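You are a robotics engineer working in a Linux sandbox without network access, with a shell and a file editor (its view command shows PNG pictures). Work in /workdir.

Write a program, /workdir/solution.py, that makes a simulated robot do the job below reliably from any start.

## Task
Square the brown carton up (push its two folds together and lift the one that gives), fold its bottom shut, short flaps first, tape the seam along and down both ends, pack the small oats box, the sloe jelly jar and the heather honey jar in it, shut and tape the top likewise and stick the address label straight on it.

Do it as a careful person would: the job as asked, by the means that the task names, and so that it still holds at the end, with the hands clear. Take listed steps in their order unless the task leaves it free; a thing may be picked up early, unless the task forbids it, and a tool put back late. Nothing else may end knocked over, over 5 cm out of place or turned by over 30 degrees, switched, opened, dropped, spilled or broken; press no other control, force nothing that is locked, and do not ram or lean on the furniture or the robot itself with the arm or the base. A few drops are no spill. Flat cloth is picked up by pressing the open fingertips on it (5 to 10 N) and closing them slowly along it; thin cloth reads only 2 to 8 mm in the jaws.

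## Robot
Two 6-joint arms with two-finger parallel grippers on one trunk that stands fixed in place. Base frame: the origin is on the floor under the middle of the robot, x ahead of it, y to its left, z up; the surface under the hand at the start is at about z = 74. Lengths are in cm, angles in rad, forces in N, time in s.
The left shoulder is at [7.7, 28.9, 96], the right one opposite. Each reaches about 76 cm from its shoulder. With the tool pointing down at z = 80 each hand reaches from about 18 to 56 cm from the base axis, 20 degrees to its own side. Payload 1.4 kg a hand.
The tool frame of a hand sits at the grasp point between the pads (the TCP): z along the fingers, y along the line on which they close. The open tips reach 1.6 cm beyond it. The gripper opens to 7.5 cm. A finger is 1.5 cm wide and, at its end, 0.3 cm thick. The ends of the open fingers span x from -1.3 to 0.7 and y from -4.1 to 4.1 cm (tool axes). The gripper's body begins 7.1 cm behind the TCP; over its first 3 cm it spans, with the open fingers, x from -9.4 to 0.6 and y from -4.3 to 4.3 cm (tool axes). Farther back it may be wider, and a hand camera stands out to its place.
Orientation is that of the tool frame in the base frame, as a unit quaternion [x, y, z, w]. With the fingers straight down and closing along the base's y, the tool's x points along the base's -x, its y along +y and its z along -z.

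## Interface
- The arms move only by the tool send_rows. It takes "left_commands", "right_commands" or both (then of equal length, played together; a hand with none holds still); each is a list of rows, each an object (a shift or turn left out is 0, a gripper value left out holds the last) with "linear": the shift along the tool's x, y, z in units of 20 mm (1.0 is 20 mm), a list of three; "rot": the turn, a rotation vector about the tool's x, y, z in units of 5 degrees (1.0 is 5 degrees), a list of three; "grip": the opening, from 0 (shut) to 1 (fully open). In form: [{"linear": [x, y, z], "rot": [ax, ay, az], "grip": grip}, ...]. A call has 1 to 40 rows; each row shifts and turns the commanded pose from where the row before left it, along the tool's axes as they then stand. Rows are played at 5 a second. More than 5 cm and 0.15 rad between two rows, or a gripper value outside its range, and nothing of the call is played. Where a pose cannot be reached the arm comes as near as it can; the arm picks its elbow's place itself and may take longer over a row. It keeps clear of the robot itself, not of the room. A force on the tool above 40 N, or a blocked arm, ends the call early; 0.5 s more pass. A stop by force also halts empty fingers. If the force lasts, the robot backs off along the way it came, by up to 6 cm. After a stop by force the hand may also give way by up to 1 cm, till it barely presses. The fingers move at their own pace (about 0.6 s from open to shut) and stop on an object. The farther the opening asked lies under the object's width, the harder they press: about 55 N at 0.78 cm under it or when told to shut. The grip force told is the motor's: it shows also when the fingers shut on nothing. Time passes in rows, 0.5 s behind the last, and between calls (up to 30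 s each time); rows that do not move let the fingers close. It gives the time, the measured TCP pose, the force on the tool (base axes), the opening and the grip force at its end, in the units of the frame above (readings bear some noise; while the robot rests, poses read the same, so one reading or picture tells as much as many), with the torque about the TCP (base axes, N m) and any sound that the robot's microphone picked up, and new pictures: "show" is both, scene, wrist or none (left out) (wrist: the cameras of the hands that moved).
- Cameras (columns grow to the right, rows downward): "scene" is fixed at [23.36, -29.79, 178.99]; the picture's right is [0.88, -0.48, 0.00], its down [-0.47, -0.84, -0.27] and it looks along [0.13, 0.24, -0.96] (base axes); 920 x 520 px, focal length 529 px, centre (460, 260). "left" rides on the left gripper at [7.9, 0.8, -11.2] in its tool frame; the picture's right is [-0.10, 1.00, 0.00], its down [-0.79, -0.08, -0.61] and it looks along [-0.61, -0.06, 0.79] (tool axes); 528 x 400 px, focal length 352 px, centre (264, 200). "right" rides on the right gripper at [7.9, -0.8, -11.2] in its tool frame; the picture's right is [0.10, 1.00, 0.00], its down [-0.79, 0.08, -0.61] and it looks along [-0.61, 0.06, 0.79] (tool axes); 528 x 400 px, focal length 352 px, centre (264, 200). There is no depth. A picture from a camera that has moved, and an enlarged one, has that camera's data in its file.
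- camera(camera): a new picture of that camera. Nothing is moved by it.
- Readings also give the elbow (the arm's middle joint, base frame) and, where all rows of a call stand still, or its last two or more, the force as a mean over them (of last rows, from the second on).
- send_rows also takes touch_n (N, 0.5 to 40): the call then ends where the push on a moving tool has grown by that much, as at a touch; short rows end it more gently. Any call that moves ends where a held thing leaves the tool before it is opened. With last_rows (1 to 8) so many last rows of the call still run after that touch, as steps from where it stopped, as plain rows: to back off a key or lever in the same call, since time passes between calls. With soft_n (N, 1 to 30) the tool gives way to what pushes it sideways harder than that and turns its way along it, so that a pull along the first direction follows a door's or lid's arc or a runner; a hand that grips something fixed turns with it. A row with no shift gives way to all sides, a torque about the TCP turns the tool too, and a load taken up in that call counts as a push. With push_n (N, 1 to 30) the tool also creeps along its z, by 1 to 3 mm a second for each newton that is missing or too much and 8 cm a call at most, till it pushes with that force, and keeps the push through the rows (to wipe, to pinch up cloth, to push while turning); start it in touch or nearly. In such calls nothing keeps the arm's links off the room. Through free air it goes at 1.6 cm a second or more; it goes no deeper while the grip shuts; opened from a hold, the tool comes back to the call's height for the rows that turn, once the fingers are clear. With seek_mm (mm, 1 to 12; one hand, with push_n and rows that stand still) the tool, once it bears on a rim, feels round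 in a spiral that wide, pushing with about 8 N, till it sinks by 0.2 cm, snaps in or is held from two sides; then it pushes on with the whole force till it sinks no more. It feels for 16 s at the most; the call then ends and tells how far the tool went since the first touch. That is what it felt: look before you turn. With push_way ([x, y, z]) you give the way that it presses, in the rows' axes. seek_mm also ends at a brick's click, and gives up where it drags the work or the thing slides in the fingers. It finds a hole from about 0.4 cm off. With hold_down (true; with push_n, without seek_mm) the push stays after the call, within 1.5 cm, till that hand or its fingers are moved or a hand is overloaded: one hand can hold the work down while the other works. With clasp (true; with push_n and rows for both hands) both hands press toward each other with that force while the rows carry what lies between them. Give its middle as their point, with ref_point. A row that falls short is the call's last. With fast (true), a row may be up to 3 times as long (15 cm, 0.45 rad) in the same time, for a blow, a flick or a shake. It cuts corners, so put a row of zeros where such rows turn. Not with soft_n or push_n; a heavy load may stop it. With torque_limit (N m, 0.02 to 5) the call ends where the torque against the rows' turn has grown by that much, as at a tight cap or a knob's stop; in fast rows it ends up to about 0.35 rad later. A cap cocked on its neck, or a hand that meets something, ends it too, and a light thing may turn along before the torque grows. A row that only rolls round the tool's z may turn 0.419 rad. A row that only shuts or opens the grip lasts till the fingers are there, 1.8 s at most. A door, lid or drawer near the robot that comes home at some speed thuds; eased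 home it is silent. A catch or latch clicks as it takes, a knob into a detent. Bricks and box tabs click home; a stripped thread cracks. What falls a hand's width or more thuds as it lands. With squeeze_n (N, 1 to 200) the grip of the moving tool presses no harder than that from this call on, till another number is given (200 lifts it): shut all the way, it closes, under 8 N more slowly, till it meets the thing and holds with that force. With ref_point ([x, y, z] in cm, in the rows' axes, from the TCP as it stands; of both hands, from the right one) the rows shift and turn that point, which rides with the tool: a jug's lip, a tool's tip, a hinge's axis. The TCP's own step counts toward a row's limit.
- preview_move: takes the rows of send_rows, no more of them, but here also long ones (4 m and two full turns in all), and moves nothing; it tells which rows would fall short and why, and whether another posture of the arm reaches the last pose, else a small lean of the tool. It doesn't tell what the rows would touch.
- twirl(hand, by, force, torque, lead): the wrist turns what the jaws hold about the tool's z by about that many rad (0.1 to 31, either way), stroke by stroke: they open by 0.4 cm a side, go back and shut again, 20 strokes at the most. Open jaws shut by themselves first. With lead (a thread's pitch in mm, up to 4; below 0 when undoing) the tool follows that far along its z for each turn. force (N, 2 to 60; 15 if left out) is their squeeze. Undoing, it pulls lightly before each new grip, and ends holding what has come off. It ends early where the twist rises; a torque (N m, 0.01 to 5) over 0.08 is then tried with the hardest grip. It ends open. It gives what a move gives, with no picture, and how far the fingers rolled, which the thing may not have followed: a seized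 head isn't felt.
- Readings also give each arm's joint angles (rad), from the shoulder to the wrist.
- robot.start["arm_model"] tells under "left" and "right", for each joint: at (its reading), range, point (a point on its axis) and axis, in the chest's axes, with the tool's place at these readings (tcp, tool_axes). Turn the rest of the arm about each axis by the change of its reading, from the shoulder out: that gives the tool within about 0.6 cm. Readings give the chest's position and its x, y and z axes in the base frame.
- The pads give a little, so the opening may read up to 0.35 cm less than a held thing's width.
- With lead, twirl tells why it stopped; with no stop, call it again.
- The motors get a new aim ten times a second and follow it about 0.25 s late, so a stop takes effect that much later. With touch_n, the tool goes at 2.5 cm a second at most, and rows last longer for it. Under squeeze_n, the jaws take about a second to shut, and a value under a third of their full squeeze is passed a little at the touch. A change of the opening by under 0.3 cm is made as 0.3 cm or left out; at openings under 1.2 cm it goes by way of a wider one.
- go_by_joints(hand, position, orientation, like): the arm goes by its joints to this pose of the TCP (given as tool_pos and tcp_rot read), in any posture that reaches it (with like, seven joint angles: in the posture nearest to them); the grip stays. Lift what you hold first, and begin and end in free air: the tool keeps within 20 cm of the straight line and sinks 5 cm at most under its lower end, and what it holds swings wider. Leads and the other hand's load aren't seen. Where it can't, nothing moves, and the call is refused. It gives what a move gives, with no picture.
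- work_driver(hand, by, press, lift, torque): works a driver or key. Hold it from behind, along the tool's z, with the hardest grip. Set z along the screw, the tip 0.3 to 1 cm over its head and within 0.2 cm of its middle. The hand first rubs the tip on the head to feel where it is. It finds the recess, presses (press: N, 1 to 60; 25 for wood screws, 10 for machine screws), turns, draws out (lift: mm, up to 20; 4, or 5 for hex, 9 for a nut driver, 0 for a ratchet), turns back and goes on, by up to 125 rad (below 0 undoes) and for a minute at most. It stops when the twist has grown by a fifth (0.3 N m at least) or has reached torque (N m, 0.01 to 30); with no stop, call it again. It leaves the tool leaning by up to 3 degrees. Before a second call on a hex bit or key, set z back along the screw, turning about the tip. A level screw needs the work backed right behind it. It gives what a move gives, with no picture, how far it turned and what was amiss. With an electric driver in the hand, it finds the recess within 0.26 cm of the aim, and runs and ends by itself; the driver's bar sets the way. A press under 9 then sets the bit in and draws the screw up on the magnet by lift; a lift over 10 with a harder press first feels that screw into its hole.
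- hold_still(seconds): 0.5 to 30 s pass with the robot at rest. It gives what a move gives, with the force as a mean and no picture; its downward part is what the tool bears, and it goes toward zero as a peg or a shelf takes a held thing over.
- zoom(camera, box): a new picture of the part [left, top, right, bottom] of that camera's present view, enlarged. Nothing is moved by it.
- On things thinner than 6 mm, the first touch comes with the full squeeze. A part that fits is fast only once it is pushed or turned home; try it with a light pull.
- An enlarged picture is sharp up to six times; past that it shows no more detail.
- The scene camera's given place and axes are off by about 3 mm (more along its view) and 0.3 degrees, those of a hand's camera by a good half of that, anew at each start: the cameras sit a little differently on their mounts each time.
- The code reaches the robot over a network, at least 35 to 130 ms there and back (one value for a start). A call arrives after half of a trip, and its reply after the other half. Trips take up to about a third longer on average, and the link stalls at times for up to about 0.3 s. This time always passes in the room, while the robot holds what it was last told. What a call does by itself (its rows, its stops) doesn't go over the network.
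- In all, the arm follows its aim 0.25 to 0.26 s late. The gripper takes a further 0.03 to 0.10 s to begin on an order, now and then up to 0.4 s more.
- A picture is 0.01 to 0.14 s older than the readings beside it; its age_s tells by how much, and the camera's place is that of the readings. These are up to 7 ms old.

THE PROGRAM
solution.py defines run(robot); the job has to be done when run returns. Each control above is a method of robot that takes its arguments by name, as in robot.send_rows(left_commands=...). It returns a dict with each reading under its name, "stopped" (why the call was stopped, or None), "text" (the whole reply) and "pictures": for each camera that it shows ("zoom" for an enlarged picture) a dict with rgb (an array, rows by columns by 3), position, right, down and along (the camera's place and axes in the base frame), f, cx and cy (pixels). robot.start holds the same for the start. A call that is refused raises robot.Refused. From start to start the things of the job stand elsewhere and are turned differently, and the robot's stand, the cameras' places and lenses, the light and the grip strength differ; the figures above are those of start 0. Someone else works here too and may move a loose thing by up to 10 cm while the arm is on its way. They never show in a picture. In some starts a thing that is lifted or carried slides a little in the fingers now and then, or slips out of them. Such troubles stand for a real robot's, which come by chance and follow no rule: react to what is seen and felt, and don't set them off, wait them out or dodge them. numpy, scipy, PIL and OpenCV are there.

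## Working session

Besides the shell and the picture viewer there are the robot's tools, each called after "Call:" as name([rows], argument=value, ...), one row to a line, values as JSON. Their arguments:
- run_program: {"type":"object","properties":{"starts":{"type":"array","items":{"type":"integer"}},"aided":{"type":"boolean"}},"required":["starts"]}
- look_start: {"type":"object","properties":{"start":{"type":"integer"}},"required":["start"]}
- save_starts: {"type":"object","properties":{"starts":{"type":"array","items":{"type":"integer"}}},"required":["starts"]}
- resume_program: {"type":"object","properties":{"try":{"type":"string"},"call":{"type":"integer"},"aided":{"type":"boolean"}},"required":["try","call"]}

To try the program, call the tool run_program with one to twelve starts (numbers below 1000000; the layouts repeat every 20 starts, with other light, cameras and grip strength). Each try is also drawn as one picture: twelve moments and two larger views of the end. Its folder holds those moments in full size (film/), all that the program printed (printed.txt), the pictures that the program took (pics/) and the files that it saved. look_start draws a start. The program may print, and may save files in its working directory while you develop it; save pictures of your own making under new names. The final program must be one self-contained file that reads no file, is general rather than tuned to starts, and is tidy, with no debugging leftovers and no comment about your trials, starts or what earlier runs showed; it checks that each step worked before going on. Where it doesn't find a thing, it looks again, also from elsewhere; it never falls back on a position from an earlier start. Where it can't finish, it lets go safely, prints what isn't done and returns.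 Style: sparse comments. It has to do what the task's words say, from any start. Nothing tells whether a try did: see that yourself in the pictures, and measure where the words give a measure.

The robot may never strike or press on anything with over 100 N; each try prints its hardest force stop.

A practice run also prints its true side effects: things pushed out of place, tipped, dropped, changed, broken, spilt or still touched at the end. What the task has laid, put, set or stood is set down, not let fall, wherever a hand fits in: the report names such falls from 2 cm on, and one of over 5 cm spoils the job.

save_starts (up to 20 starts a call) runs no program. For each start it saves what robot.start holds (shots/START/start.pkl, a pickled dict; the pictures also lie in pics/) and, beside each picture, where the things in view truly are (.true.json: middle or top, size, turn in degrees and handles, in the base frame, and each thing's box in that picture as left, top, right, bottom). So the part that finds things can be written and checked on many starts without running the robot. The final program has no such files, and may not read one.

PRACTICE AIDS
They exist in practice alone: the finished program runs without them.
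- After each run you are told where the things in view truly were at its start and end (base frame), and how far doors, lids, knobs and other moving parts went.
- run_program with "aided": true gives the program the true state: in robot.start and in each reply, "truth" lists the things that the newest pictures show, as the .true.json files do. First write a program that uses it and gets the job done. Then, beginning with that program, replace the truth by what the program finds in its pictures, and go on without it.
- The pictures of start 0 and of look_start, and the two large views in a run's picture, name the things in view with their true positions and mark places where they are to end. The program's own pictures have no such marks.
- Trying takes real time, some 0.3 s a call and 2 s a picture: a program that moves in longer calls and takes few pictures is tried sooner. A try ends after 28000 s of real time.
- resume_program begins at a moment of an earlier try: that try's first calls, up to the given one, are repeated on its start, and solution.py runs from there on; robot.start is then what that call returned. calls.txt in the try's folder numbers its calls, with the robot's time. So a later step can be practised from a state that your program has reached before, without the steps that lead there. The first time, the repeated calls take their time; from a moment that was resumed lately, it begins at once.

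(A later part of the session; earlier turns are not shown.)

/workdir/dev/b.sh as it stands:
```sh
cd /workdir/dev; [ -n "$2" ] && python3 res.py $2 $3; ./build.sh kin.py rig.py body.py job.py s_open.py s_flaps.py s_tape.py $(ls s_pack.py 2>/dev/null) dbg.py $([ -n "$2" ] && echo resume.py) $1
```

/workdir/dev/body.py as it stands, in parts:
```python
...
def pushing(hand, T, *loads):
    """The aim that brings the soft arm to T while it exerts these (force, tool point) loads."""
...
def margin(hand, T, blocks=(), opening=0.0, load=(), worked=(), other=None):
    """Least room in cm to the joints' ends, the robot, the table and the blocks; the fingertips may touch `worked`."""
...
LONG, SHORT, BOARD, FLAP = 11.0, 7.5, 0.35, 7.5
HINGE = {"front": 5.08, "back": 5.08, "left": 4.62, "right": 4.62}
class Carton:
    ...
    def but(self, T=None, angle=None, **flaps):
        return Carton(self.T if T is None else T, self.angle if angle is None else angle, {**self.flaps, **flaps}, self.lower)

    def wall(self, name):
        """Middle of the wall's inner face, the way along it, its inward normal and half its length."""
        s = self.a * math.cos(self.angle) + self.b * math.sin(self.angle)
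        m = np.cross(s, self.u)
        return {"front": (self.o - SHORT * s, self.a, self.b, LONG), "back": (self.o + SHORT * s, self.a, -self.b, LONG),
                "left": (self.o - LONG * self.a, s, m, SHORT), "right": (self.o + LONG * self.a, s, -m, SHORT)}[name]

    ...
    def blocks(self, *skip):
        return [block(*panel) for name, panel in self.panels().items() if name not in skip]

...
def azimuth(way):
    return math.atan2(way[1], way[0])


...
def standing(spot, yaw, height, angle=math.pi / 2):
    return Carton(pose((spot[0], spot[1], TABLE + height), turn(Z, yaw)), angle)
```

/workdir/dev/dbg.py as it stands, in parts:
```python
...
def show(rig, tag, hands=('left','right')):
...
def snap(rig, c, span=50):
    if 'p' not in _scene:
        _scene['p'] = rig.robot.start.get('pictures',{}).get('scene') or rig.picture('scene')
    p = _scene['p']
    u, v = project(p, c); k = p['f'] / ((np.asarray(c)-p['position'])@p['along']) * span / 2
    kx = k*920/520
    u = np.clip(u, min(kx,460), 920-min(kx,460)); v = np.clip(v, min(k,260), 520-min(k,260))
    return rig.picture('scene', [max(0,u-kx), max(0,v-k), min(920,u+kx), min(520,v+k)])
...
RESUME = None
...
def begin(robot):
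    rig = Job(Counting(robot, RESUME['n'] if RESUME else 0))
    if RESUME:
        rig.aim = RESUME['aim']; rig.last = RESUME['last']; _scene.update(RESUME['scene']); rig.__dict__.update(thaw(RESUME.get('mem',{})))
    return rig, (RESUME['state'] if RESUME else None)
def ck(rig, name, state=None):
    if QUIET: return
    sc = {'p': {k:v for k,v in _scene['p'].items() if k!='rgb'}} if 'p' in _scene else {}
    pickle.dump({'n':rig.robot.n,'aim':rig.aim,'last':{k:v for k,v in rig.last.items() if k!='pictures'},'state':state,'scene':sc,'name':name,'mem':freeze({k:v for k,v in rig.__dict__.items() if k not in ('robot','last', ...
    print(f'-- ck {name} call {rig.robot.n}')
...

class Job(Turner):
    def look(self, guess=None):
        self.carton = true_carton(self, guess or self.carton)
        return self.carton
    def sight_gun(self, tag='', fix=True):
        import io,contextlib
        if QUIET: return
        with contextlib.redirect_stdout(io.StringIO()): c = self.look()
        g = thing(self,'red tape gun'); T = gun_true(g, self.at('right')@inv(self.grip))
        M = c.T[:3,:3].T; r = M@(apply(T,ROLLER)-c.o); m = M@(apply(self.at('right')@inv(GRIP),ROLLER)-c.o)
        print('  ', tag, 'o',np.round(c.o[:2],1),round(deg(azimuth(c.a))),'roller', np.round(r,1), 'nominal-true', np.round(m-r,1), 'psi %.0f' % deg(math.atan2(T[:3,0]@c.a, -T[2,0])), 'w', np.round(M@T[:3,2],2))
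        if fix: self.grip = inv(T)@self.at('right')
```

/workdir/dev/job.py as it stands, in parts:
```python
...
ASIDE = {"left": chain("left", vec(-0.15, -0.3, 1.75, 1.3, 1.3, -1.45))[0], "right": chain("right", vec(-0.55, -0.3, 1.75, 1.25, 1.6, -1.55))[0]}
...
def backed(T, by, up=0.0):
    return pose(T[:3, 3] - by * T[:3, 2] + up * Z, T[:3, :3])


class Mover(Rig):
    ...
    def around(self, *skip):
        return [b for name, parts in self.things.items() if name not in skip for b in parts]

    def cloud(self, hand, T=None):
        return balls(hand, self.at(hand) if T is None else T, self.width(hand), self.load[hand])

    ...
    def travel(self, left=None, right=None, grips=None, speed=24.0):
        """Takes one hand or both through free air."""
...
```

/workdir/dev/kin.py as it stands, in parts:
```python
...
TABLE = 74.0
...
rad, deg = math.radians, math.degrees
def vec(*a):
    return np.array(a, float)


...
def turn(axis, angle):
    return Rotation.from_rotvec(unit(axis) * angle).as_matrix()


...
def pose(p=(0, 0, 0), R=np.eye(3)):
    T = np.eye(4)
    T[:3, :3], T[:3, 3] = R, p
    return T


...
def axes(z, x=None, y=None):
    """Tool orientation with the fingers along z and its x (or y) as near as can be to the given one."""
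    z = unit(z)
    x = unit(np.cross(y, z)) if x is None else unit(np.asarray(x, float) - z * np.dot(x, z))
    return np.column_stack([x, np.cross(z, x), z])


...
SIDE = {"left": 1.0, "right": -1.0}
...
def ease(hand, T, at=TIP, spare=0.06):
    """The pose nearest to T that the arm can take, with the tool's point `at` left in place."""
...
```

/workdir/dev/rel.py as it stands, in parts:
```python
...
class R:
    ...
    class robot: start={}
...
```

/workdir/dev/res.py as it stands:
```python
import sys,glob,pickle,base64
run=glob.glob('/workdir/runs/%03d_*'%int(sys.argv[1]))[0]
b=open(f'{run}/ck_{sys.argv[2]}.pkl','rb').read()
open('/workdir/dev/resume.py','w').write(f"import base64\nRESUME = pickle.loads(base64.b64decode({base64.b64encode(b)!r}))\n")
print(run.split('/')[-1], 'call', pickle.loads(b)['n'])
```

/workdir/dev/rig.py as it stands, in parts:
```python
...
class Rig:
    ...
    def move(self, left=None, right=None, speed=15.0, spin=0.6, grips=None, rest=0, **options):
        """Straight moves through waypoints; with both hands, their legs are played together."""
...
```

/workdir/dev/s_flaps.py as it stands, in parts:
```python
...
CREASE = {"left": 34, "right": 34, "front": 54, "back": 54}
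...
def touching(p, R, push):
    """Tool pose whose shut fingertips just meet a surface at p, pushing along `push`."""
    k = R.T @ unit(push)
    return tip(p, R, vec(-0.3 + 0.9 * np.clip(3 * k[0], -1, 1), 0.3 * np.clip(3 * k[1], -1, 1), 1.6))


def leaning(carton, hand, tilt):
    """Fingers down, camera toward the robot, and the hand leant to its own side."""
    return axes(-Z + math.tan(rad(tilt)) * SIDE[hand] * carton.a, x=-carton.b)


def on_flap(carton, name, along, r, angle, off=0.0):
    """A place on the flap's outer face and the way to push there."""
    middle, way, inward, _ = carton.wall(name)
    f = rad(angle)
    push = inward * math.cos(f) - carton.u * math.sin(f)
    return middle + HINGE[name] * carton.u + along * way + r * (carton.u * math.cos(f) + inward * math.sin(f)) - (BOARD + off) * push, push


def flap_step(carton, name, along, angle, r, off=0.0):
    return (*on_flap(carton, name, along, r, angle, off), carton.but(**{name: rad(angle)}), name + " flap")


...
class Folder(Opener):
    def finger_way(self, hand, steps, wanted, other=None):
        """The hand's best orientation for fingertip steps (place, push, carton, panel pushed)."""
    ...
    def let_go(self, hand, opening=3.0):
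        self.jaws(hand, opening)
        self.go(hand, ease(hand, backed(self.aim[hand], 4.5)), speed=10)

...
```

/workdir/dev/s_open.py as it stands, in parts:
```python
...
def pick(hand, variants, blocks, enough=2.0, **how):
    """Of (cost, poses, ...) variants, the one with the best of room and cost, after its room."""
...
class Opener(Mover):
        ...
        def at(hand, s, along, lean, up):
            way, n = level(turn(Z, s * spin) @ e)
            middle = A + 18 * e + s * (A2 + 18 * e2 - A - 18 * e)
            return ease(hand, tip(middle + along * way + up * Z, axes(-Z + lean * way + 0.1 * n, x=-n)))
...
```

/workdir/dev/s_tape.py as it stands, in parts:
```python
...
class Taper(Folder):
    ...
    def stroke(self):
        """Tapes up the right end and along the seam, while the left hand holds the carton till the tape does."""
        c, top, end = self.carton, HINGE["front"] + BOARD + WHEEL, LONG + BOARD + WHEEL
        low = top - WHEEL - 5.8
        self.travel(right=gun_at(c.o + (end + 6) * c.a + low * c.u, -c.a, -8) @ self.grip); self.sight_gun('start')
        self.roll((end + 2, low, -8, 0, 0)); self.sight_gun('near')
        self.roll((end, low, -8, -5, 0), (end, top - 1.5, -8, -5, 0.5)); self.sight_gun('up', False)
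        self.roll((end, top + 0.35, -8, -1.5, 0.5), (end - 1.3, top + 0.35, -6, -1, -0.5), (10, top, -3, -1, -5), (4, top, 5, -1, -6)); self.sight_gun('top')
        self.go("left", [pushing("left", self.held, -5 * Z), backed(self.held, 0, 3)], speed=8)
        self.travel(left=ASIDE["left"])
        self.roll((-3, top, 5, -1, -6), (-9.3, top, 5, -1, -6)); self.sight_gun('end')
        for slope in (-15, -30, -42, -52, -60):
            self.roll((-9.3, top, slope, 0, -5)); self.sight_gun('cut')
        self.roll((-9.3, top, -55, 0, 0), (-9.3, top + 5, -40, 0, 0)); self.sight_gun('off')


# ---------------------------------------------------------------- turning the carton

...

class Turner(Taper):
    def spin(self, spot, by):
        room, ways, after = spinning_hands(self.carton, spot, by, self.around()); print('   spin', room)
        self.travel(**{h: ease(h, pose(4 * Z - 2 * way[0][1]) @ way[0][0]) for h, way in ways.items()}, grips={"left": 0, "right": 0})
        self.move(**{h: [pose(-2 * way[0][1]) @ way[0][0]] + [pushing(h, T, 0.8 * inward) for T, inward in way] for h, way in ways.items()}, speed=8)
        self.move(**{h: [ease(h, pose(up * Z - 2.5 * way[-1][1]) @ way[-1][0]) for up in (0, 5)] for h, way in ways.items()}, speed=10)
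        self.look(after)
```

Call:
run_program(starts=[27], aided=true)

```text
start 27: the program ran to its end; ended at 346 s after 199 calls; force stops 0; side effects: none; picture: runs/068_start27/film.png
truly, at the start (base frame, cm): brown carton middle [38.3, -16.7, 74.2], turned -110.0 degrees; small oats box middle [46.3, 27.3, 75.8], turned 80.0 degrees; brown carton inside top [34.1, -15.2, 81.8], turned -110.0 degrees; sloe jelly jar middle [28.2, 15.1, 77.1], turned -118.0 degrees; heather honey jar middle [23.0, 27.1, 77.1], turned 69.0 degrees; address label middle [45.1, 9.6, 81.5], turned -124.0 degrees; brown carton left bottom flap middle [31.5, -10.5, 74.8], turned to 0.0 degrees (shut 90.0, open 0.0); brown carton front bottom flap middle [29.9, -13.7, 74.2], turned to 0.0 degrees (shut 90.0, open 0.0); brown carton left wall middle [39.5, -13.4, 74.8], turned to 2.0 degrees (shut 90.0, open 0.0); brown carton back bottom flap middle [24.8, -27.8, 75.1], turned to 0.0 degrees (shut 90.0, open 0.0); brown carton left top flap middle [47.5, -16.3, 74.8], turned to 0.0 degrees (shut 90.0, open 0.0); brown carton back wall middle [33.2, -30.8, 75.1], turned to 178.0 degrees (shut 90.0, open 0.0); brown carton front top flap middle [46.6, -19.7, 74.2], turned to 0.0 degrees (shut 90.0, open 0.0); label feeder middle [47.3, 8.1, 77.7], turned -124.0 degrees; brown carton back top flap middle [41.6, -33.8, 75.1], turned to 0.0 degrees (shut 90.0, open 0.0)
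truly, at the end (base frame, cm): brown carton middle [48.6, -16.5, 86.6], turned 114.0 degrees; small oats box middle [46.3, 27.3, 75.8], turned 80.0 degrees; brown carton inside top [41.5, -19.6, 91.1], turned 114.0 degrees; sloe jelly jar middle [28.2, 15.1, 77.1], turned -118.0 degrees; heather honey jar middle [23.0, 27.1, 77.1], turned 69.0 degrees; address label middle [45.1, 9.6, 81.5], turned -124.0 degrees; red tape gun middle [44.1, -54.0, 76.9], turned 23.0 degrees; brown carton left wall middle [45.9, -29.6, 86.6], turned to 87.9 degrees (shut 90.0, open 0.0); brown carton left bottom flap middle [44.5, -26.1, 91.2], turned to 91.6 degrees (shut 90.0, open 0.0); brown carton back top flap middle [34.3, -22.2, 77.8], turned to 0.9 degrees (shut 90.0, open 0.0); brown carton back wall middle [34.3, -22.2, 86.6], turned to 92.1 degrees (shut 90.0, open 0.0); brown carton back bottom flap middle [37.8, -20.7, 91.7], turned to 90.5 degrees (shut 90.0, open 0.0); brown carton front bottom flap middle [45.1, -18.1, 91.7], turned to 90.4 degrees (shut 90.0, open 0.0); brown carton front top flap middle [48.5, -16.6, 77.8], turned to 1.7 degrees (shut 90.0, open 0.0); label feeder middle [47.3, 8.1, 77.7], turned -124.0 degrees
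truly, parts that move: brown carton left bottom flap turns from 90 (shut) to 0 (open) degrees: 0 at the start, 0 to 167.4 on the way, 91.6 at the end; brown carton front bottom flap turns from 90 (shut) to 0 (open) degrees: 0 at the start, -3.8 to 90.5 on the way, 90.4 at the end; brown carton left wall turns from 90 (shut) to 0 (open) degrees: 2 at the start, 2 to 135 on the way, 87.9 at the end; brown carton back bottom flap turns from 90 (shut) to 0 (open) degrees: 0 at the start, -3.7 to 90.5 on the way, 90.5 at the end; brown carton left top flap turns from 90 (shut) to 0 (open) degrees: 0 at the start, -0.1 to 1.5 on the way, -0.1 at the end; brown carton back wall turns from 90 (shut) to 0 (open) degrees: 178 at the start, 45 to 178 on the way, 92.1 at the end; brown carton front top flap turns from 90 (shut) to 0 (open) degrees: 0 at the start, -5.8 to 8.5 on the way, 1.7 at the end; brown carton back top flap turns from 90 (shut) to 0 (open) degrees: 0 at the start, -5.9 to 9.1 on the way, 0.9 at the end
ot_top_z': [81.4, 81.6]}
      {'name': 'red tape gun', 'centre': [43.7, -53.2, 76.9], 'size': [30.7, 12.5, 5.8], 'yaw': 23.0, 'tilt': 0, 'foot_top_z': [74.0, 79.8], 'handles': [[35.7, -58.5, 76.9]]}
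-- ck put call 145
   spin -2.79621515920374
   ! stop at 243.0 stopped in row 16 (left hand): the arm was blocked (hand on something outside); the commanded pose is now the measured one 
   ! stop at 244.1 out of reach ['stops so far: 1']
   o[ 38.4 -14.5  86.6] yaw-28  th87.9 fB=90 kB=90 lB=94 rB=95
   spin 1.35
   o[ 38.1 -12.8  86.6] yaw40  th88.0 fB=90 kB=90 lB=93 rB=95
   spin 1.35
   o[ 38.  -13.   86.6] yaw106  th88.0 fB=90 kB=90 lB=93 rB=95
   o[ 38.  -13.   86.6] yaw106  th88.0 fB=90 kB=90 lB=93 rB=95
-- ck spun call 159
   hold 2.0 [-0.24  0.83 -0.5 ]
   start o [ 38. -13.] -74 roller [19.3  1.5  0.6] nominal-true [-0.6 -1.1 -0.3] psi -7 w [-0.07 -0.99 -0.1 ]
   near o [ 38. -13.] -74 roller [14.2  0.4 -0.6] nominal-true [-0.4 -1.2 -0. ] psi -9 w [-0.01 -1.   -0.  ]
   ~ 303.6 ['heard: rip']
   up o [ 38. -13.] -74 roller [12.8 -0.2  4.9] nominal-true [-0.9 -1.   0. ] psi -8 w [ 0.04 -1.   -0.01]
   ~ 308.9 ['heard: rip, rip']
   top o [ 38. -13.] -74 roller [ 2.9 -0.1  7.1] nominal-true [ 0.3 -1.2 -0.5] psi 3 w [ 0.07 -1.   -0.  ]
   ~ 317.9 ['heard: rip, rip, rip']
   end o [ 38.2 -13.8] -73 roller [-12.3  -0.5   6.1] nominal-true [ 1.1 -0.8  0.1] psi 2 w [-0.02 -1.    0.02]
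   ~ 320.8 ['heard: snap']
   cut o [ 39.9 -16.9] -69 roller [-12.5  -1.    5.4] nominal-true [ 0.8 -1.2 -0.2] psi -13 w [-0.03 -1.    0.03]
   cut o [ 41.  -18.9] -67 roller [-11.9  -1.3   5.9] nominal-true [ 0.5 -0.8  0.1] psi -29 w [ 0.05 -1.   -0.  ]
   cut o [ 41.3 -19.4] -66 roller [-9.7  0.1  7. ] nominal-true [ 0.7 -0.7  0. ] psi -40 w [ 0.01 -1.   -0.03]
   cut o [ 41.8 -19.2] -66 roller [-9.  -0.3  8.8] nominal-true [ 0.9 -0.3  0. ] psi -48 w [ 0.06 -0.99 -0.1 ]
   cut o [ 42.3 -19. ] -66 roller [-8.5 -0.3 10.4] nominal-true [ 1.   0.4 -0.2] psi -57 w [ 0.06 -0.99 -0.1 ]
   off o [ 41.4 -19.4] -66 roller [-8.8  1.2 11.9] nominal-true [ 0.3 -0.1 -0. ] psi -41 w [-0.01 -1.   -0.  ]
   o[ 41.4 -19.4  86.6] yaw114  th88.0 fB=90 kB=90 lB=92
      {'name': 'address label', 'centre': [45.1, 9.6, 81.5], 'size': [7.6, 11.4, 0.0], 'yaw': -124.0, 'tilt': 0, 'foot_top_z': [81.4, 81.6]}
      {'name': 'red tape gun', 'centre': [44.1, -54.0, 76.9], 'size': [30.7, 12.5, 5.8], 'yaw': 23.0, 'tilt': 0, 'foot_top_z': [74.0, 79.8], 'handles': [[36.1, -59.2, 76.9]]}
-- ck taped call 198
```

```bash
cd /workdir; cut -c1-210 runs/068_start27/printed.txt | grep -v "finger\|^ *{" | head -90; ls runs/068_start27/pics | tail -3
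```

```text
   o[ 35.7 -23.7  74.7] yaw-110 [ 0.94 -0.34  0.  ] th2.0 
spot 1.3383131948138525
   o[ 35.7 -20.6  74.6] yaw-81 [ 0.99  0.15 -0.  ] th2.0 
spot 1.0396824721108038
   open 0.65 [-0.77  1.68  0.68] 1.4006714072441682
   o[34.1 -9.9 81.6] yaw-78 [0.98 0.21 0.  ] th124.4 
   o[ 35.7 -17.2  80.9] yaw-77 [ 0.97  0.22 -0.  ] th60.2 
-- ck lying call 20
stand room 2.0
   ! tight way 0.1 ('right', 'self:1.6')
[63.3] pinch | r [ 47.3 -19.6 100.5] e[-0.1 -0.4 -0.2] r1.2 F[-1  0 -1] w0.29
   o[ 47.6 -14.3  88.1] yaw-74 [ 0.59  0.18 -0.79] th61.3 
   o[ 42.  -12.8  88.3] yaw-78 [ 0.45  0.13 -0.88] th54.8 kB=-4 fT=4
[68.7] down | r [ 54.5 -16.6  98.6] e[-0.8 -0.2  1.2] r0.7 F[-6 -1  2] w0.29
   o[ 48.6 -11.5  87.3] yaw-80 [ 0.03  0.06 -1.  ] th57.3 kB=11 rB=-4
   o[ 47.7 -11.5  86.6] yaw-82  th57.2 
-- ck stand call 32
   shear [1.4219517327454099, 1.6666666666666667, 2.715938373931134]
[81.1] pinch | l [39.9 -1.5 97.7] e[0.1 0.1 0.5] r0.7 F[1 0 2] w0.29 | r [ 47.8 -22.2  96.7] e[-0.1 -0.1  0.4] r0.9 F[-1  1  1] w0.29
   o[ 47.8 -11.3  86.6] yaw-82  th57.6 
[86.2] sheared | l [ 33.1 -12.6  98.4] e[-0.7  0.   0.4] r2.3 F[-1 -2  2] w0.32 | r [ 41.2 -24.1  97.6] e[ 0.5 -0.2  0.4] r2.6 F[-1  2  0] w0.38
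   o[ 37.9 -12.5  87. ] yaw-70 [-0.06 -0.01 -1.  ] th135.0 rB=6
[89.1] square | l [28.9 -7.4 97.7] e[0.1 0.  0.5] r0.6 F[ 2 -2  3] w0.29 | r [ 39.6 -23.3  96.6] e[-0.  -0.2  0.3] r0.5 F[4 0 3] w0.29
   o[ 38.  -12.   86.7] yaw-73  th88.1 
-- ck square call 40
   o[ 38.1 -12.5  86.7] yaw-73  th84.3 
   o[ 38.2 -13.3  86.7] yaw-74  th79.1 
   o[ 38.1 -13.2  86.7] yaw-74  th79.3 rB=166
   pinch 2.0
   o[ 38.1 -12.1  86.6] yaw-74  th87.4 fB=-4 rB=112
   o[ 38.  -11.9  86.7] yaw-74  th89.2 lB=167 rB=95
   o[ 38.1 -12.1  86.7] yaw-74  th87.5 lB=95 rB=95
-- ck short call 71
   o[ 38.2 -12.1  86.6] yaw-75  th87.5 lB=95 rB=95
[-0.37  0.16 -0.91] [ 0.93  0.07 -0.37] ['j3:8.9', 'j3:9.4', 'j5:15.1', 'self:12.8', 'self:15.0', 'j5:15.1', 'j3:6.6', 'j3:7.7']
   back 2.0
   o[ 38.  -12.2  86.6] yaw-75  th87.5 lB=94 rB=95
1.1333333333333333 [ -5.32 -12.04  10.88] [ 0.55  0.   -0.84] [ 0.55  0.35 -0.76] ['other:4.5', 'other:3.0', 'other:3.0', 'other:3.6', 'other:4.0', 'other:4.0']
   front 2.0
22 [0.46 0.41 0.41]   o[ 38.2 -12.4  86.6] yaw-78  th91.0 fB=18 kB=12 lB=89 rB=95
42 [ 0.71 -0.42  1.03]   o[ 38.2 -12.3  86.6] yaw-78  th89.9 fB=40 kB=12 lB=89 rB=95
58 [0.59 0.14 0.46]   o[ 38.2 -12.3  86.6] yaw-78  th89.9 fB=47 kB=12 lB=89 rB=95
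75 [0.7  0.1  1.26]   o[ 38.2 -12.3  86.6] yaw-78  th89.9 fB=80 kB=12 lB=89 rB=95
91 [0.85 0.73 1.01]   o[ 38.2 -12.3  86.6] yaw-78  th90.0 fB=90 kB=12 lB=90 rB=95
30 [-0.48  0.34  0.85]   o[ 38.1 -12.4  86.6] yaw-78  th88.8 fB=90 kB=30 lB=90 rB=95
52 [-0.59  0.38  1.15]   o[ 37.7 -12.7  86.6] yaw-78  th87.7 fB=90 kB=50 lB=90 rB=95
63 [-0.67  1.24  0.99]   o[ 37.2 -12.8  86.6] yaw-79  th87.9 fB=90 kB=56 lB=90 rB=95 fT=6
73 [-0.7   1.54  1.33]   o[ 37.4 -12.8  86.6] yaw-79  th88.0 fB=90 kB=80 lB=90 rB=95 fT=5
83 [-0.73  0.67  0.8 ]   o[ 37.5 -12.8  86.6] yaw-79  th88.0 fB=90 kB=90 lB=90 rB=95 fT=4
91 [-0.79  0.11  0.23]   o[ 37.7 -12.8  86.6] yaw-79  th87.9 fB=90 kB=90 lB=92 rB=95
   o[ 37.7 -12.8  86.6] yaw-79  th87.9 fB=90 kB=90 lB=92 rB=95
-- ck long call 103
   hold 2.0 [-0.14  0.75 -0.64]
   o[ 37.6 -12.8  86.6] yaw-79  th87.9 fB=90 kB=90 lB=95 rB=95
   o[ 37.6 -12.8  86.6] yaw-79  th88.0 fB=90 kB=90 lB=95 rB=95
-- ck held call 109
   start o [ 37.6 -12.8] -79 roller [19.4  2.   0.4] nominal-true [-0.5 -1.5 -0.3] psi -7 w [-0.06 -0.99 -0.13]
   near o [ 37.6 -12.8] -79 roller [14.5  0.5 -0.6] nominal-true [-0.3 -1.7  0.1] psi -8 w [ 0.   -1.   -0.02]
   ~ 190.3 ['heard: rip']
   up o [ 37.6 -12.8] -79 roller [12.8  0.1  5.1] nominal-true [-0.7 -1.7  0.1] psi -8 w [ 0.02 -1.   -0.02]
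   ~ 195.6 ['heard: rip, rip, rip']
   top o [ 37.6 -12.8] -79 roller [2.7 0.1 7.1] nominal-true [ 0.6 -1.8 -0.3] psi 3 w [ 0.02 -1.   -0.02]
   ~ 204.8 ['heard: rip, rip, rip']
   end o [ 37.7 -12.7] -79 roller [-11.    0.2   7. ] nominal-true [ 1.5 -1.7 -0. ] psi 2 w [-0.01 -1.   -0.02]
   ~ 207.5 ['heard: snap']
   cut o [ 38.2 -15.8] -76 roller [-12.4  -0.9   5.4] nominal-true [ 1.2 -1.7 -0.1] psi -13 w [ 0.01 -1.    0.04]
   cut o [ 39.1 -18.4] -75 roller [-11.9  -1.1   6. ] nominal-true [ 0.8 -1.5 -0.1] psi -29 w [ 0.05 -1.    0.  ]
   cut o [ 39.6 -19.5] -74 roller [-10.    0.    6.8] nominal-true [ 0.6 -1.3  0.1] psi -40 w [-0.02 -1.   -0.02]
   cut o [ 40.1 -19.3] -74 roller [-9.2 -0.2  9. ] nominal-true [ 0.9 -1.  -0.2] psi -49 w [ 0.04 -1.   -0.09]
   cut o [ 40.6 -19.2] -74 roller [-8.7 -0.7 10.4] nominal-true [ 1.   0.3 -0.3] psi -57 w [ 0.07 -0.99 -0.11]
   off o [ 39.8 -19.4] -74 roller [-8.8  1.4 12. ] nominal-true [ 0.4 -0.4 -0.2] psi -41 w [-0.03 -1.    0.  ]
-- ck cut call 138
   o[ 39.8 -19.4  86.6] yaw-74  th88.0 fB=90 kB=90 lB=94 rB=95
-- ck put call 145
   spin -2.79621515920374
   ! stop at 243.0 stopped in row 16 (left hand): the arm was blocked (hand on something outside); the commanded pose is now the measured one 
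   ! stop at 244.1 out of reach ['stops so far: 1']
   o[ 38.4 -14.5  86.6] yaw-28  th87.9 fB=90 kB=90 lB=94 rB=95
   spin 1.35
   o[ 38.1 -12.8  86.6] yaw40  th88.0 fB=90 kB=90 lB=93 rB=95
   spin 1.35
   o[ 38.  -13.   86.6] yaw106  th88.0 fB=90 kB=90 lB=93 rB=95
   o[ 38.  -13.   86.6] yaw106  th88.0 fB=90 kB=90 lB=93 rB=95
-- ck spun call 159
   hold 2.0 [-0.24  0.83 -0.5 ]
   start o [ 38. -13.] -74 roller [19.3  1.5  0.6] nominal-true [-0.6 -1.1 -0.3] psi -7 w [-0.07 -0.99 -0.1 ]
   near o [ 38. -13.] -74 roller [14.2  0.4 -0.6] nominal-true [-0.4 -1.2 -0. ] psi -9 w [-0.01 -1.   -0.  ]
   ~ 303.6 ['heard: rip']
   up o [ 38. -13.] -74 roller [12.8 -0.2  4.9] nominal-true [-0.9 -1.   0. ] psi -8 w [ 0.04 -1.   -0.01]
   ~ 308.9 ['heard: rip, rip']
216_scene.png
217_zoom.json
217_zoom.png
```

View /workdir/runs/068_start27/film.png

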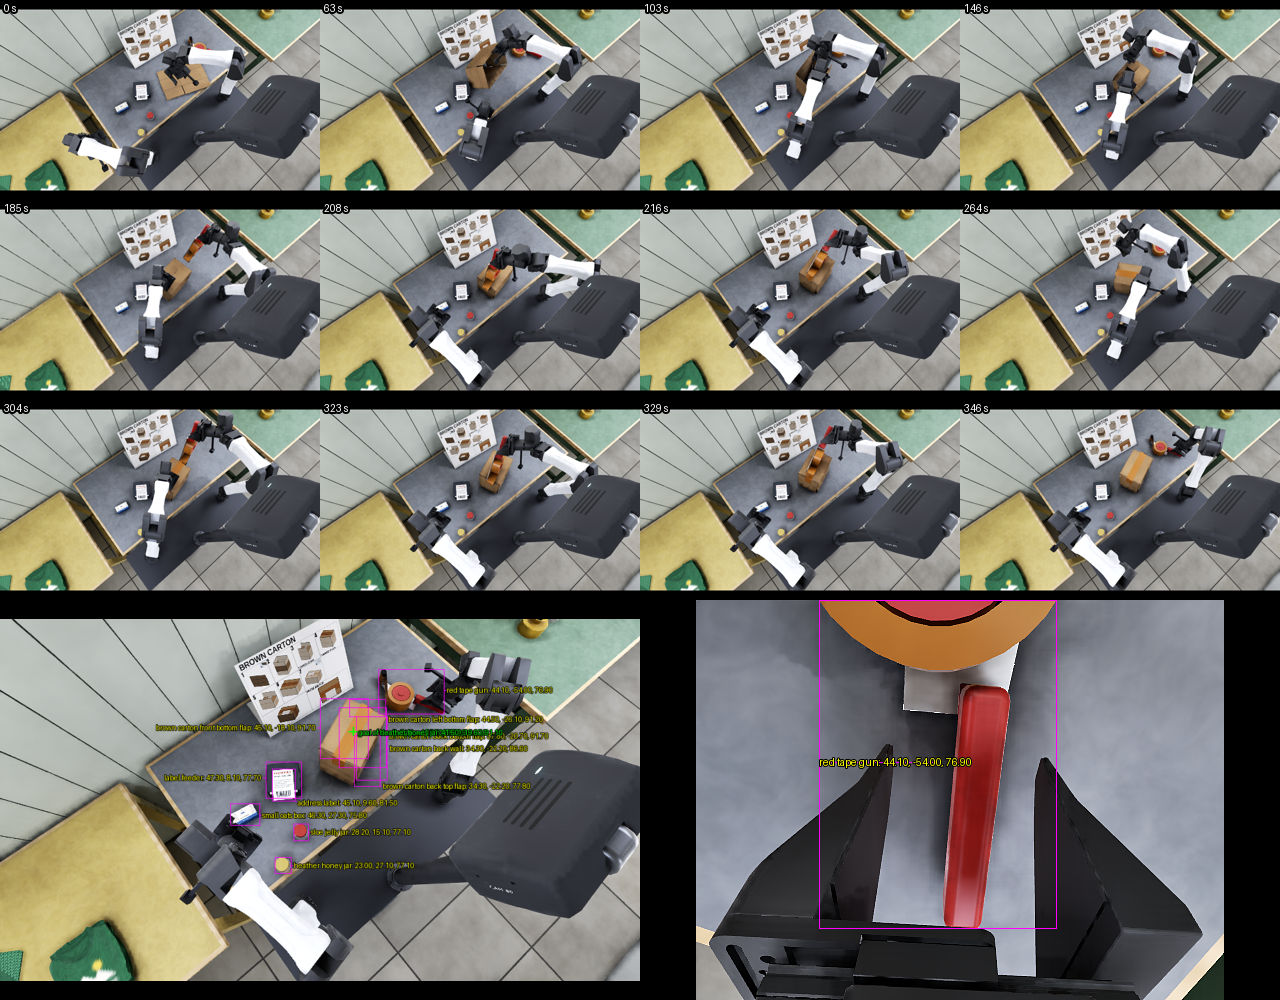

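View /workdir/runs/068_start27/pics/217_zoom.png

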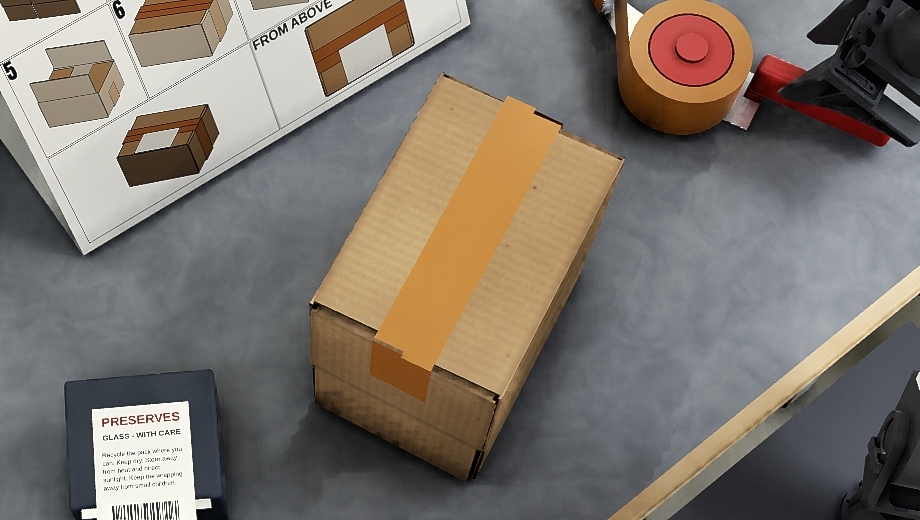

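```bash
cd /workdir/dev; cat > e23.py <<'EOF'
def run(robot):
    rig, st = begin(robot)
    rig.let_go('right'); rig.look()
    self=rig; hand=name='right'; holder='left'
    self.carton = carton = self.carton.but(angle=math.pi / 2)
    arc=[(42, 6.4, -5.7), (62, 6.0, -5.5), (80, 5.5, -5.2), (100, 5.1, -5),(122,4.9,-5)]
    inward, held = carton.wall(name)[2], self.at(holder)
    steps = [flap_step(carton, name, arc[0][2], 0, 4.8, 3.0)] + [flap_step(carton, name, along, a, r) for a, r, along in arc]
    R = self.finger_way(hand, steps, leaning(carton, hand, 0), self.cloud(holder, held))
    start, *way = [touching(p, R, push) for p, push, c, _ in steps]
    start=pose(-2*inward)@start
    self.travel(right=start,grips={'right':0})
    F=[(CREASE[name] * min(1.25, 0.6 + a / 200) / r+1)*on_flap(carton, name, 0, r, max(30, a - 12))[1] for a,r,_ in arc]
    for k,(first,hold) in enumerate(((0,0),(1,0),(1,0),(1,28),(1,0))):
        self.move(right=[pushing(hand,T,f) for T,f in zip(way[first:],F[first:])],left=[pushing(holder,held,-f*[1,1,0]-2*Z) for f in F[first:]],speed=8)
        if hold: rig.robot.hold_still(seconds=hold)
        print(k,'in',end=''); self.look()
        self.move(right=way[-2:0:-1]+[backed(way[0],0,2)],left=held,speed=12)
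        print(k,'out',end=''); self.look()
        rig.robot.hold_still(seconds=5); print(k,'later',end=''); self.look()
EOF
./b.sh e23.py 68 square
```

```text
068_start27 call 40
built
```

Call:
resume_program(try="068_start27", call=40, aided=true)

```text
start 27: the program ran to its end; ended at 175 s after 35 calls; force stops 0; side effects: parcel front bottom is still touched; picture: runs/069_start27/film.png
truly, at the start (base frame, cm): brown carton middle [38.3, -16.7, 74.2], turned -110.0 degrees; small oats box middle [46.3, 27.3, 75.8], turned 80.0 degrees; brown carton inside top [34.1, -15.2, 81.8], turned -110.0 degrees; sloe jelly jar middle [28.2, 15.1, 77.1], turned -118.0 degrees; heather honey jar middle [23.0, 27.1, 77.1], turned 69.0 degrees; address label middle [45.1, 9.6, 81.5], turned -124.0 degrees; brown carton left bottom flap middle [31.5, -10.5, 74.8], turned to 0.0 degrees (shut 90.0, open 0.0); brown carton front bottom flap middle [29.9, -13.7, 74.2], turned to 0.0 degrees (shut 90.0, open 0.0); brown carton left wall middle [39.5, -13.4, 74.8], turned to 2.0 degrees (shut 90.0, open 0.0); brown carton back bottom flap middle [24.8, -27.8, 75.1], turned to 0.0 degrees (shut 90.0, open 0.0); brown carton left top flap middle [47.5, -16.3, 74.8], turned to 0.0 degrees (shut 90.0, open 0.0); brown carton back wall middle [33.2, -30.8, 75.1], turned to 178.0 degrees (shut 90.0, open 0.0); brown carton front top flap middle [46.6, -19.7, 74.2], turned to 0.0 degrees (shut 90.0, open 0.0); label feeder middle [47.3, 8.1, 77.7], turned -124.0 degrees; brown carton back top flap middle [41.6, -33.8, 75.1], turned to 0.0 degrees (shut 90.0, open 0.0)
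truly, at the end (base frame, cm): brown carton middle [30.6, -15.2, 86.8], turned -75.0 degrees; small oats box middle [46.3, 27.3, 75.8], turned 80.0 degrees; brown carton inside top [38.0, -13.1, 91.3], turned -75.0 degrees; sloe jelly jar middle [28.2, 15.1, 77.1], turned -118.0 degrees; heather honey jar middle [23.0, 27.1, 77.1], turned 69.0 degrees; address label middle [45.1, 9.6, 81.5], turned -124.0 degrees; brown carton front bottom flap middle [30.6, -15.1, 95.7], turned to -0.7 degrees (shut 90.0, open 0.0); brown carton right bottom flap middle [40.3, -20.8, 93.0], turned to 69.2 degrees (shut 90.0, open 0.0); brown carton left bottom flap middle [35.2, -2.7, 95.1], turned to 1.3 degrees (shut 90.0, open 0.0); brown carton left wall middle [35.2, -2.8, 86.6], turned to 86.8 degrees (shut 90.0, open 0.0); brown carton right wall middle [41.1, -24.4, 87.0], turned to 86.8 degrees (shut 90.0, open 0.0); brown carton back bottom flap middle [45.7, -11.8, 95.7], turned to -1.5 degrees (shut 90.0, open 0.0); brown carton back wall middle [45.6, -12.0, 86.8], turned to 93.2 degrees (shut 90.0, open 0.0); brown carton front top flap middle [30.6, -15.4, 77.9], turned to -0.5 degrees (shut 90.0, open 0.0); brown carton left top flap middle [35.2, -2.9, 78.1], turned to -0.1 degrees (shut 90.0, open 0.0); brown carton right top flap middle [41.1, -24.5, 78.5], turned to -0.0 degrees (shut 90.0, open 0.0)
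truly, parts that move: brown carton left bottom flap turns from 90 (shut) to 0 (open) degrees: 0 at the start, 0 to 1.3 on the way, 1.3 at the end; brown carton front bottom flap turns from 90 (shut) to 0 (open) degrees: 0 at the start, -2.9 to 0 on the way, -0.7 at the end; brown carton left wall turns from 90 (shut) to 0 (open) degrees: 2 at the start, 2 to 135 on the way, 86.8 at the end; brown carton back bottom flap turns from 90 (shut) to 0 (open) degrees: 0 at the start, -3.7 to 11.4 on the way, -1.5 at the end; brown carton left top flap turns from 90 (shut) to 0 (open) degrees: 0 at the start, -0.1 to 1.5 on the way, -0.1 at the end; brown carton back wall turns from 90 (shut) to 0 (open) degrees: 178 at the start, 45 to 178 on the way, 93.2 at the end; brown carton front top flap turns from 90 (shut) to 0 (open) degrees: 0 at the start, -0.7 to 3.6 on the way, -0.5 at the end; brown carton back top flap turns from 90 (shut) to 0 (open) degrees: 0 at the start, -0.1 to 1.3 on the way, 1 at the end
   o[ 38.1 -12.5  86.7] yaw-73  th84.4 
   finger right [-0. -0. -1.] [-0. -1.  0.] b-10:2.7 b-10:1.0 b-10:1.1 b-10:1.4 b-10:1.5 b-10:1.4
0 in   o[ 38.1 -12.3  86.6] yaw-73  th86.9 rB=126
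0 out   o[ 38.  -12.3  86.6] yaw-74  th87.3 rB=64
0 later   o[ 38.  -12.3  86.6] yaw-74  th87.3 rB=64
1 in   o[ 38.4 -13.   86.8] yaw-74  th87.1 rB=122
1 out   o[ 38.2 -13.   86.8] yaw-74  th87.2 rB=67
1 later   o[ 38.1 -12.8  86.7] yaw-74  th87.2 rB=67
2 in   o[ 38.4 -13.4  86.9] yaw-74  th87.0 rB=123
2 out   o[ 38.2 -13.3  86.8] yaw-74  th87.3 rB=73
2 later   o[ 38.1 -13.   86.7] yaw-75  th87.3 rB=73
3 in   o[ 38.4 -14.2  87. ] yaw-75  th87.4 rB=101
3 out   o[ 38.1 -14.3  87. ] yaw-75  th86.1 rB=52
3 later   o[ 38.  -14.   86.9] yaw-75  th86.1 rB=52
4 in   o[ 38.2 -13.5  86.8] yaw-74  th87.1 rB=121
4 out   o[ 38.1 -13.6  86.8] yaw-75  th86.9 rB=69
4 later   o[ 38.1 -13.6  86.8] yaw-75  th86.9 rB=69
```

```bash
cd /workdir/dev; python3 - <<'EOF'
s=open('s_tape.py').read()
a=s.index('        self.roll((-3, top, 5'); b=s.index('# ---------------------------------------------------------------- turning')
s=s[:a]+'''        self.roll((-6.5, top, 5, -0.3, -6)); self.sight_gun('end')
        for slope in (-20, -35, -45, -53, -60):
            self.roll((-6.5, top, slope, 0, -5)); self.sight_gun('cut')
            if "snap" in self.last["text"]:
                break
        self.roll((-6.5, top, slope, 0, 0), (-6.5, top + 5, -35, 0, 0)); self.sight_gun('off')


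'''+s[b:]
s=s.replace('''class Turner(Taper):''','''def tumbled(carton, spot, s):
    """The carton part of the way through a quarter turn that takes its top away from the robot."""
    c = carton.but(pose(carton.o + s * (vec(*spot[:2], carton.o[2]) - carton.o), turn(carton.a, -s * math.pi / 2) @ carton.T[:3, :3]))
    return c.but(pose((TABLE + BOARD / 2 - c.cloud()[:, 2].min()) * Z) @ c.T)


def clasping_hands(carton, spot, blocks):
    """Open fingertips on the middles of the end walls."""
    parts = np.linspace(0, 1, 7)
    states, rooms, ways = [tumbled(carton, spot, s) for s in parts], [], {}
    for hand in SIDE:
        inward, variants = SIDE[hand] * carton.a, []
        for slope, middle, roll in itertools.product((20, 32, 45, 58), range(-30, 46, 15), (1, -1)):
            way = []
            for c, s in zip(states, parts):
                down = turn(carton.a, rad(middle - 90 * (s - 0.5))) @ -Z
                R = axes(math.cos(rad(slope)) * inward + math.sin(rad(slope)) * down, y=roll * np.cross(inward, down))
                way.append(touching(c.o - (LONG + BOARD) * inward, R, inward))
            cramped = max(0, 1.2 - margin(hand, way[0], opening=6, worked=carton.blocks()))
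            variants.append((abs(slope - 35) / 60 + abs(middle) / 100 + cramped, way[::2], way))
        room, (cost, _, ways[hand]) = pick(hand, variants, blocks, opening=6.0)
        rooms.append(room - cost)
    return min(rooms), ways, states[-1]


class Turner(Taper):
    def tumble(self, spot):
        room, ways, after = clasping_hands(self.carton, spot, self.around()); print('   tumble', room)
        inward = {h: SIDE[h] * self.carton.a for h in SIDE}
        off = lambda h, T, up=0: ease(h, pose(up * Z - 2.5 * inward[h]) @ T)
        hold = lambda h, T, up, lift=0.7: pushing(h, ease(h, backed(T, 0, up)), 7 * inward[h] + lift * Z)
        self.travel(**{h: off(h, way[0], 2) for h, way in ways.items()}, grips={"left": 6, "right": 6})
        self.move(**{h: [off(h, way[0]), way[0], hold(h, way[0], 0, 0)] for h, way in ways.items()}, speed=7); show(self,'clasp'); self.look()
        self.move(**{h: [hold(h, T, 1.2) for T in way] for h, way in ways.items()}, speed=8, spin=0.4); show(self,'turned'); self.look(after)
        self.move(**{h: [hold(h, way[-1], -0.3, 0), way[-1], off(h, way[-1]), off(h, way[-1], 3)] for h, way in ways.items()}, speed=7)
        self.look(after)
''')
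open('s_tape.py','w').write(s)
EOF
cat > s_pack.py <<'EOF'


# ---------------------------------------------------------------- packing

JAR, OATS = vec(5.2, 5.2, 6.2), vec(9, 5, 3.6)
FLOOR = -HINGE["front"]


def flaring_hand(carton, hand, blocks):
    """A fingertip bends the short flap outward from within."""
    variants = []
    for tilt, roll in itertools.product((-8, 0, 8), (-30, 0, 30)):
        R = leaning(carton, hand, tilt) @ turn(Z, rad(roll))
        way = []
        for angle, r, off in ((0, 6.0, 2.5), (-20, 6.0, 0), (-40, 5.6, 0), (-58, 5.2, 0)):
            p, push = on_flap(carton, hand, -2.5, r, angle, -BOARD - off)
            way.append((touching(p, R, -push), -push * (0 if off else min(1, -angle / 50) * CREASE[hand] / r)))
        variants.append((abs(tilt) / 20 + abs(roll) / 60, [T for T, _ in way] + [backed(way[0][0], 0, 3)], way))
    return pick(hand, variants, blocks + carton.blocks(hand + " flap"))


class Packer(Turner):
    def flare(self):
        plans = {h: flaring_hand(self.carton, h, self.around()) for h in SIDE}; print('   flare', [p[0] for p in plans.values()])
        ways = {h: plan[1][2] for h, plan in plans.items()}
        self.travel(**{h: ease(h, backed(way[0][0], 0, 3.5)) for h, way in ways.items()}, grips={"left": 0, "right": 0})
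        self.move(**{h: [pushing(h, T, force) for T, force in way] for h, way in ways.items()}, speed=8); show(self,'flared'); self.look()
        self.move(**{h: [way[2][0], ease(h, backed(way[1][0], 0, 4))] for h, way in ways.items()}, speed=10)
        self.look()
EOF
sed -i 's/^class Job(Turner)/class Job(Packer)/' dbg.py
cat > e24.py <<'EOF'
def run(robot):
    rig, st = begin(robot); at = RESUME['name']
    if at=='taped':
        rig.look(); rig.carton.lower = dict.fromkeys(HINGE,0.0)
        rig.tumble((39,-13)); ck(rig,'side')
        rig.tumble((38,-13)); c=rig.carton
        rig.look(standing(c.o,azimuth(c.a),5.45)); ck(rig,'upright'); at='upright'
    if at=='upright':
        rig.flare(); ck(rig,'flared'); rig.travel(**ASIDE); snap(rig,rig.carton.o,40)
EOF
./b.sh e24.py 68 taped
```

```text
068_start27 call 198
built
```

Call:
resume_program(try="068_start27", call=198, aided=true)

```text
start 27: the program ran to its end; ended at 404 s after 23 calls; force stops 0; side effects: none; picture: runs/070_start27/film.png
truly, at the start (base frame, cm): brown carton middle [38.3, -16.7, 74.2], turned -110.0 degrees; small oats box middle [46.3, 27.3, 75.8], turned 80.0 degrees; brown carton inside top [34.1, -15.2, 81.8], turned -110.0 degrees; sloe jelly jar middle [28.2, 15.1, 77.1], turned -118.0 degrees; heather honey jar middle [23.0, 27.1, 77.1], turned 69.0 degrees; address label middle [45.1, 9.6, 81.5], turned -124.0 degrees; brown carton left bottom flap middle [31.5, -10.5, 74.8], turned to 0.0 degrees (shut 90.0, open 0.0); brown carton front bottom flap middle [29.9, -13.7, 74.2], turned to 0.0 degrees (shut 90.0, open 0.0); brown carton left wall middle [39.5, -13.4, 74.8], turned to 2.0 degrees (shut 90.0, open 0.0); brown carton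 back bottom flap middle [24.8, -27.8, 75.1], turned to 0.0 degrees (shut 90.0, open 0.0); brown carton left top flap middle [47.5, -16.3, 74.8], turned to 0.0 degrees (shut 90.0, open 0.0); brown carton back wall middle [33.2, -30.8, 75.1], turned to 178.0 degrees (shut 90.0, open 0.0); brown carton front top flap middle [46.6, -19.7, 74.2], turned to 0.0 degrees (shut 90.0, open 0.0); label feeder middle [47.3, 8.1, 77.7], turned -124.0 degrees; brown carton back top flap middle [41.6, -33.8, 75.1], turned to 0.0 degrees (shut 90.0, open 0.0)
truly, at the end (base frame, cm): brown carton middle [46.4, -9.4, 86.6], turned 115.0 degrees; small oats box middle [46.3, 27.3, 75.8], turned 80.0 degrees; brown carton inside top [39.4, -12.7, 91.1], turned 115.0 degrees; sloe jelly jar middle [28.2, 15.1, 77.1], turned -118.0 degrees; heather honey jar middle [23.0, 27.1, 77.1], turned 69.0 degrees; address label middle [45.1, 9.6, 81.5], turned -124.0 degrees; red tape gun middle [44.1, -54.0, 76.9], turned 23.0 degrees; brown carton left bottom flap middle [42.5, -19.0, 91.3], turned to 91.1 degrees (shut 90.0, open 0.0); brown carton left wall middle [44.0, -22.6, 86.6], turned to 87.9 degrees (shut 90.0, open 0.0); brown carton back bottom flap middle [35.7, -13.8, 91.7], turned to 90.4 degrees (shut 90.0, open 0.0); brown carton back wall middle [32.2, -15.4, 86.6], turned to 92.1 degrees (shut 90.0, open 0.0); brown carton right wall middle [34.6, -2.3, 86.6], turned to 87.9 degrees (shut 90.0, open 0.0); label feeder middle [47.3, 8.1, 77.7], turned -124.0 degrees; brown carton right bottom flap middle [36.1, -5.8, 91.0], turned to 94.3 degrees (shut 90.0, open 0.0); brown carton left top flap middle [44.0, -22.6, 78.2], turned to 0.1 degrees (shut 90.0, open 0.0)
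truly, parts that move: brown carton left bottom flap turns from 90 (shut) to 0 (open) degrees: 0 at the start, 0 to 167.4 on the way, 91.1 at the end; brown carton front bottom flap turns from 90 (shut) to 0 (open) degrees: 0 at the start, -3.8 to 90.5 on the way, 90.3 at the end; brown carton left wall turns from 90 (shut) to 0 (open) degrees: 2 at the start, 2 to 90.8 on the way, 87.9 at the end; brown carton back bottom flap turns from 90 (shut) to 0 (open) degrees: 0 at the start, 0 to 90.5 on the way, 90.4 at the end; brown carton left top flap turns from 90 (shut) to 0 (open) degrees: 0 at the start, -0.1 to 0.1 on the way, 0.1 at the end; brown carton back wall turns from 90 (shut) to 0 (open) degrees: 178 at the start, 89.2 to 178 on the way, 92.1 at the end; brown carton front top flap turns from 90 (shut) to 0 (open) degrees: 0 at the start, -0.7 to 8.5 on the way, 0.2 at the end; brown carton back top flap turns from 90 (shut) to 0 (open) degrees: 0 at the start, -1.2 to 9.1 on the way, -1.2 at the end
   o[ 41.5 -19.4  86.6] yaw114  th88.0 fB=90 kB=90 lB=92
   tumble -1.5286471356190898
[352.9] clasp | l [35.2 -7.8 88. ] e[-0.2  2.5 -0.4] r6.6 F[-4  5  1] w5.95 | r [ 45.6 -31.1  86.7] e[ 1.3 -1.7 -0.6] r4.5 F[ 4 -6 -1] w5.98 // stops so far: 1
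   o[ 42.1 -18.6  86.6] yaw119  th88.0 fB=90 kB=90 lB=92 rB=95
[358.9] turned | l [37.4 -3.5 90.8] e[1.3 0.2 4. ] r6.6 F[-6 12 12] w5.95 | r [ 46.4 -26.6  83.8] e[ 2.8 -4.6 -1.3] r12.2 F[  3 -13   3] w5.98 // stops so far: 1
   o[ 40.9 -15.8  86.5] yaw112  th88.1 fB=90 kB=90 lB=91 rB=95 fT=8
   o[ 40.3 -15.1  86.6] yaw113  th87.9 fB=90 kB=90 lB=91 rB=95
-- ck side call 206
   tumble 0.4500910962569551
[367.9] clasp | l [34.1 -3.3 87.7] e[-0.3  2.6 -0.5] r6.7 F[-4  7  1] w5.95 | r [ 44.2 -26.8  86.9] e[ 1.7 -1.5 -0.5] r4.8 F[ 5 -6 -2] w5.98 // stops so far: 1
   o[ 40.7 -14.3  86.7] yaw116  th88.0 fB=90 kB=90 lB=91 rB=95
[373.8] turned | l [32.9 -1.1 84.7] e[-2.4  2.6 -2.1] r6.9 F[-6  8 -1] w5.95 | r [ 43.7 -24.   84.7] e[ 1.3 -1.8 -0.5] r5.7 F[-3 -5  0] w5.98 // stops so far: 1
   o[ 39.3 -12.3  86.6] yaw115  th87.8 fB=90 kB=90 lB=91 rB=94
   o[ 39.3 -12.4  86.6] yaw115  th88.0 fB=90 kB=90 lB=91 rB=94
   o[ 39.3 -12.4  86.6] yaw115  th88.0 fB=90 kB=90 lB=91 rB=94
-- ck upright call 214
   flare [0.7882429792328671, -0.8910486161967501]
[396.6] flared | l [27.7  2.7 93.5] e[-0.6 -0.  -0. ] r1.1 F[ 2 -1  1] w0.00 | r [ 43.5 -27.9  95. ] e[0.2 0.4 0.7] r1.3 F[3 1 0] w0.00 // stops so far: 1
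   o[ 39.3 -12.4  86.6] yaw115  th88.0 fB=90 kB=90 lB=91 rB=94
   o[ 39.3 -12.4  86.6] yaw115  th88.0 fB=90 kB=90 lB=91 rB=94
-- ck flared call 219
```

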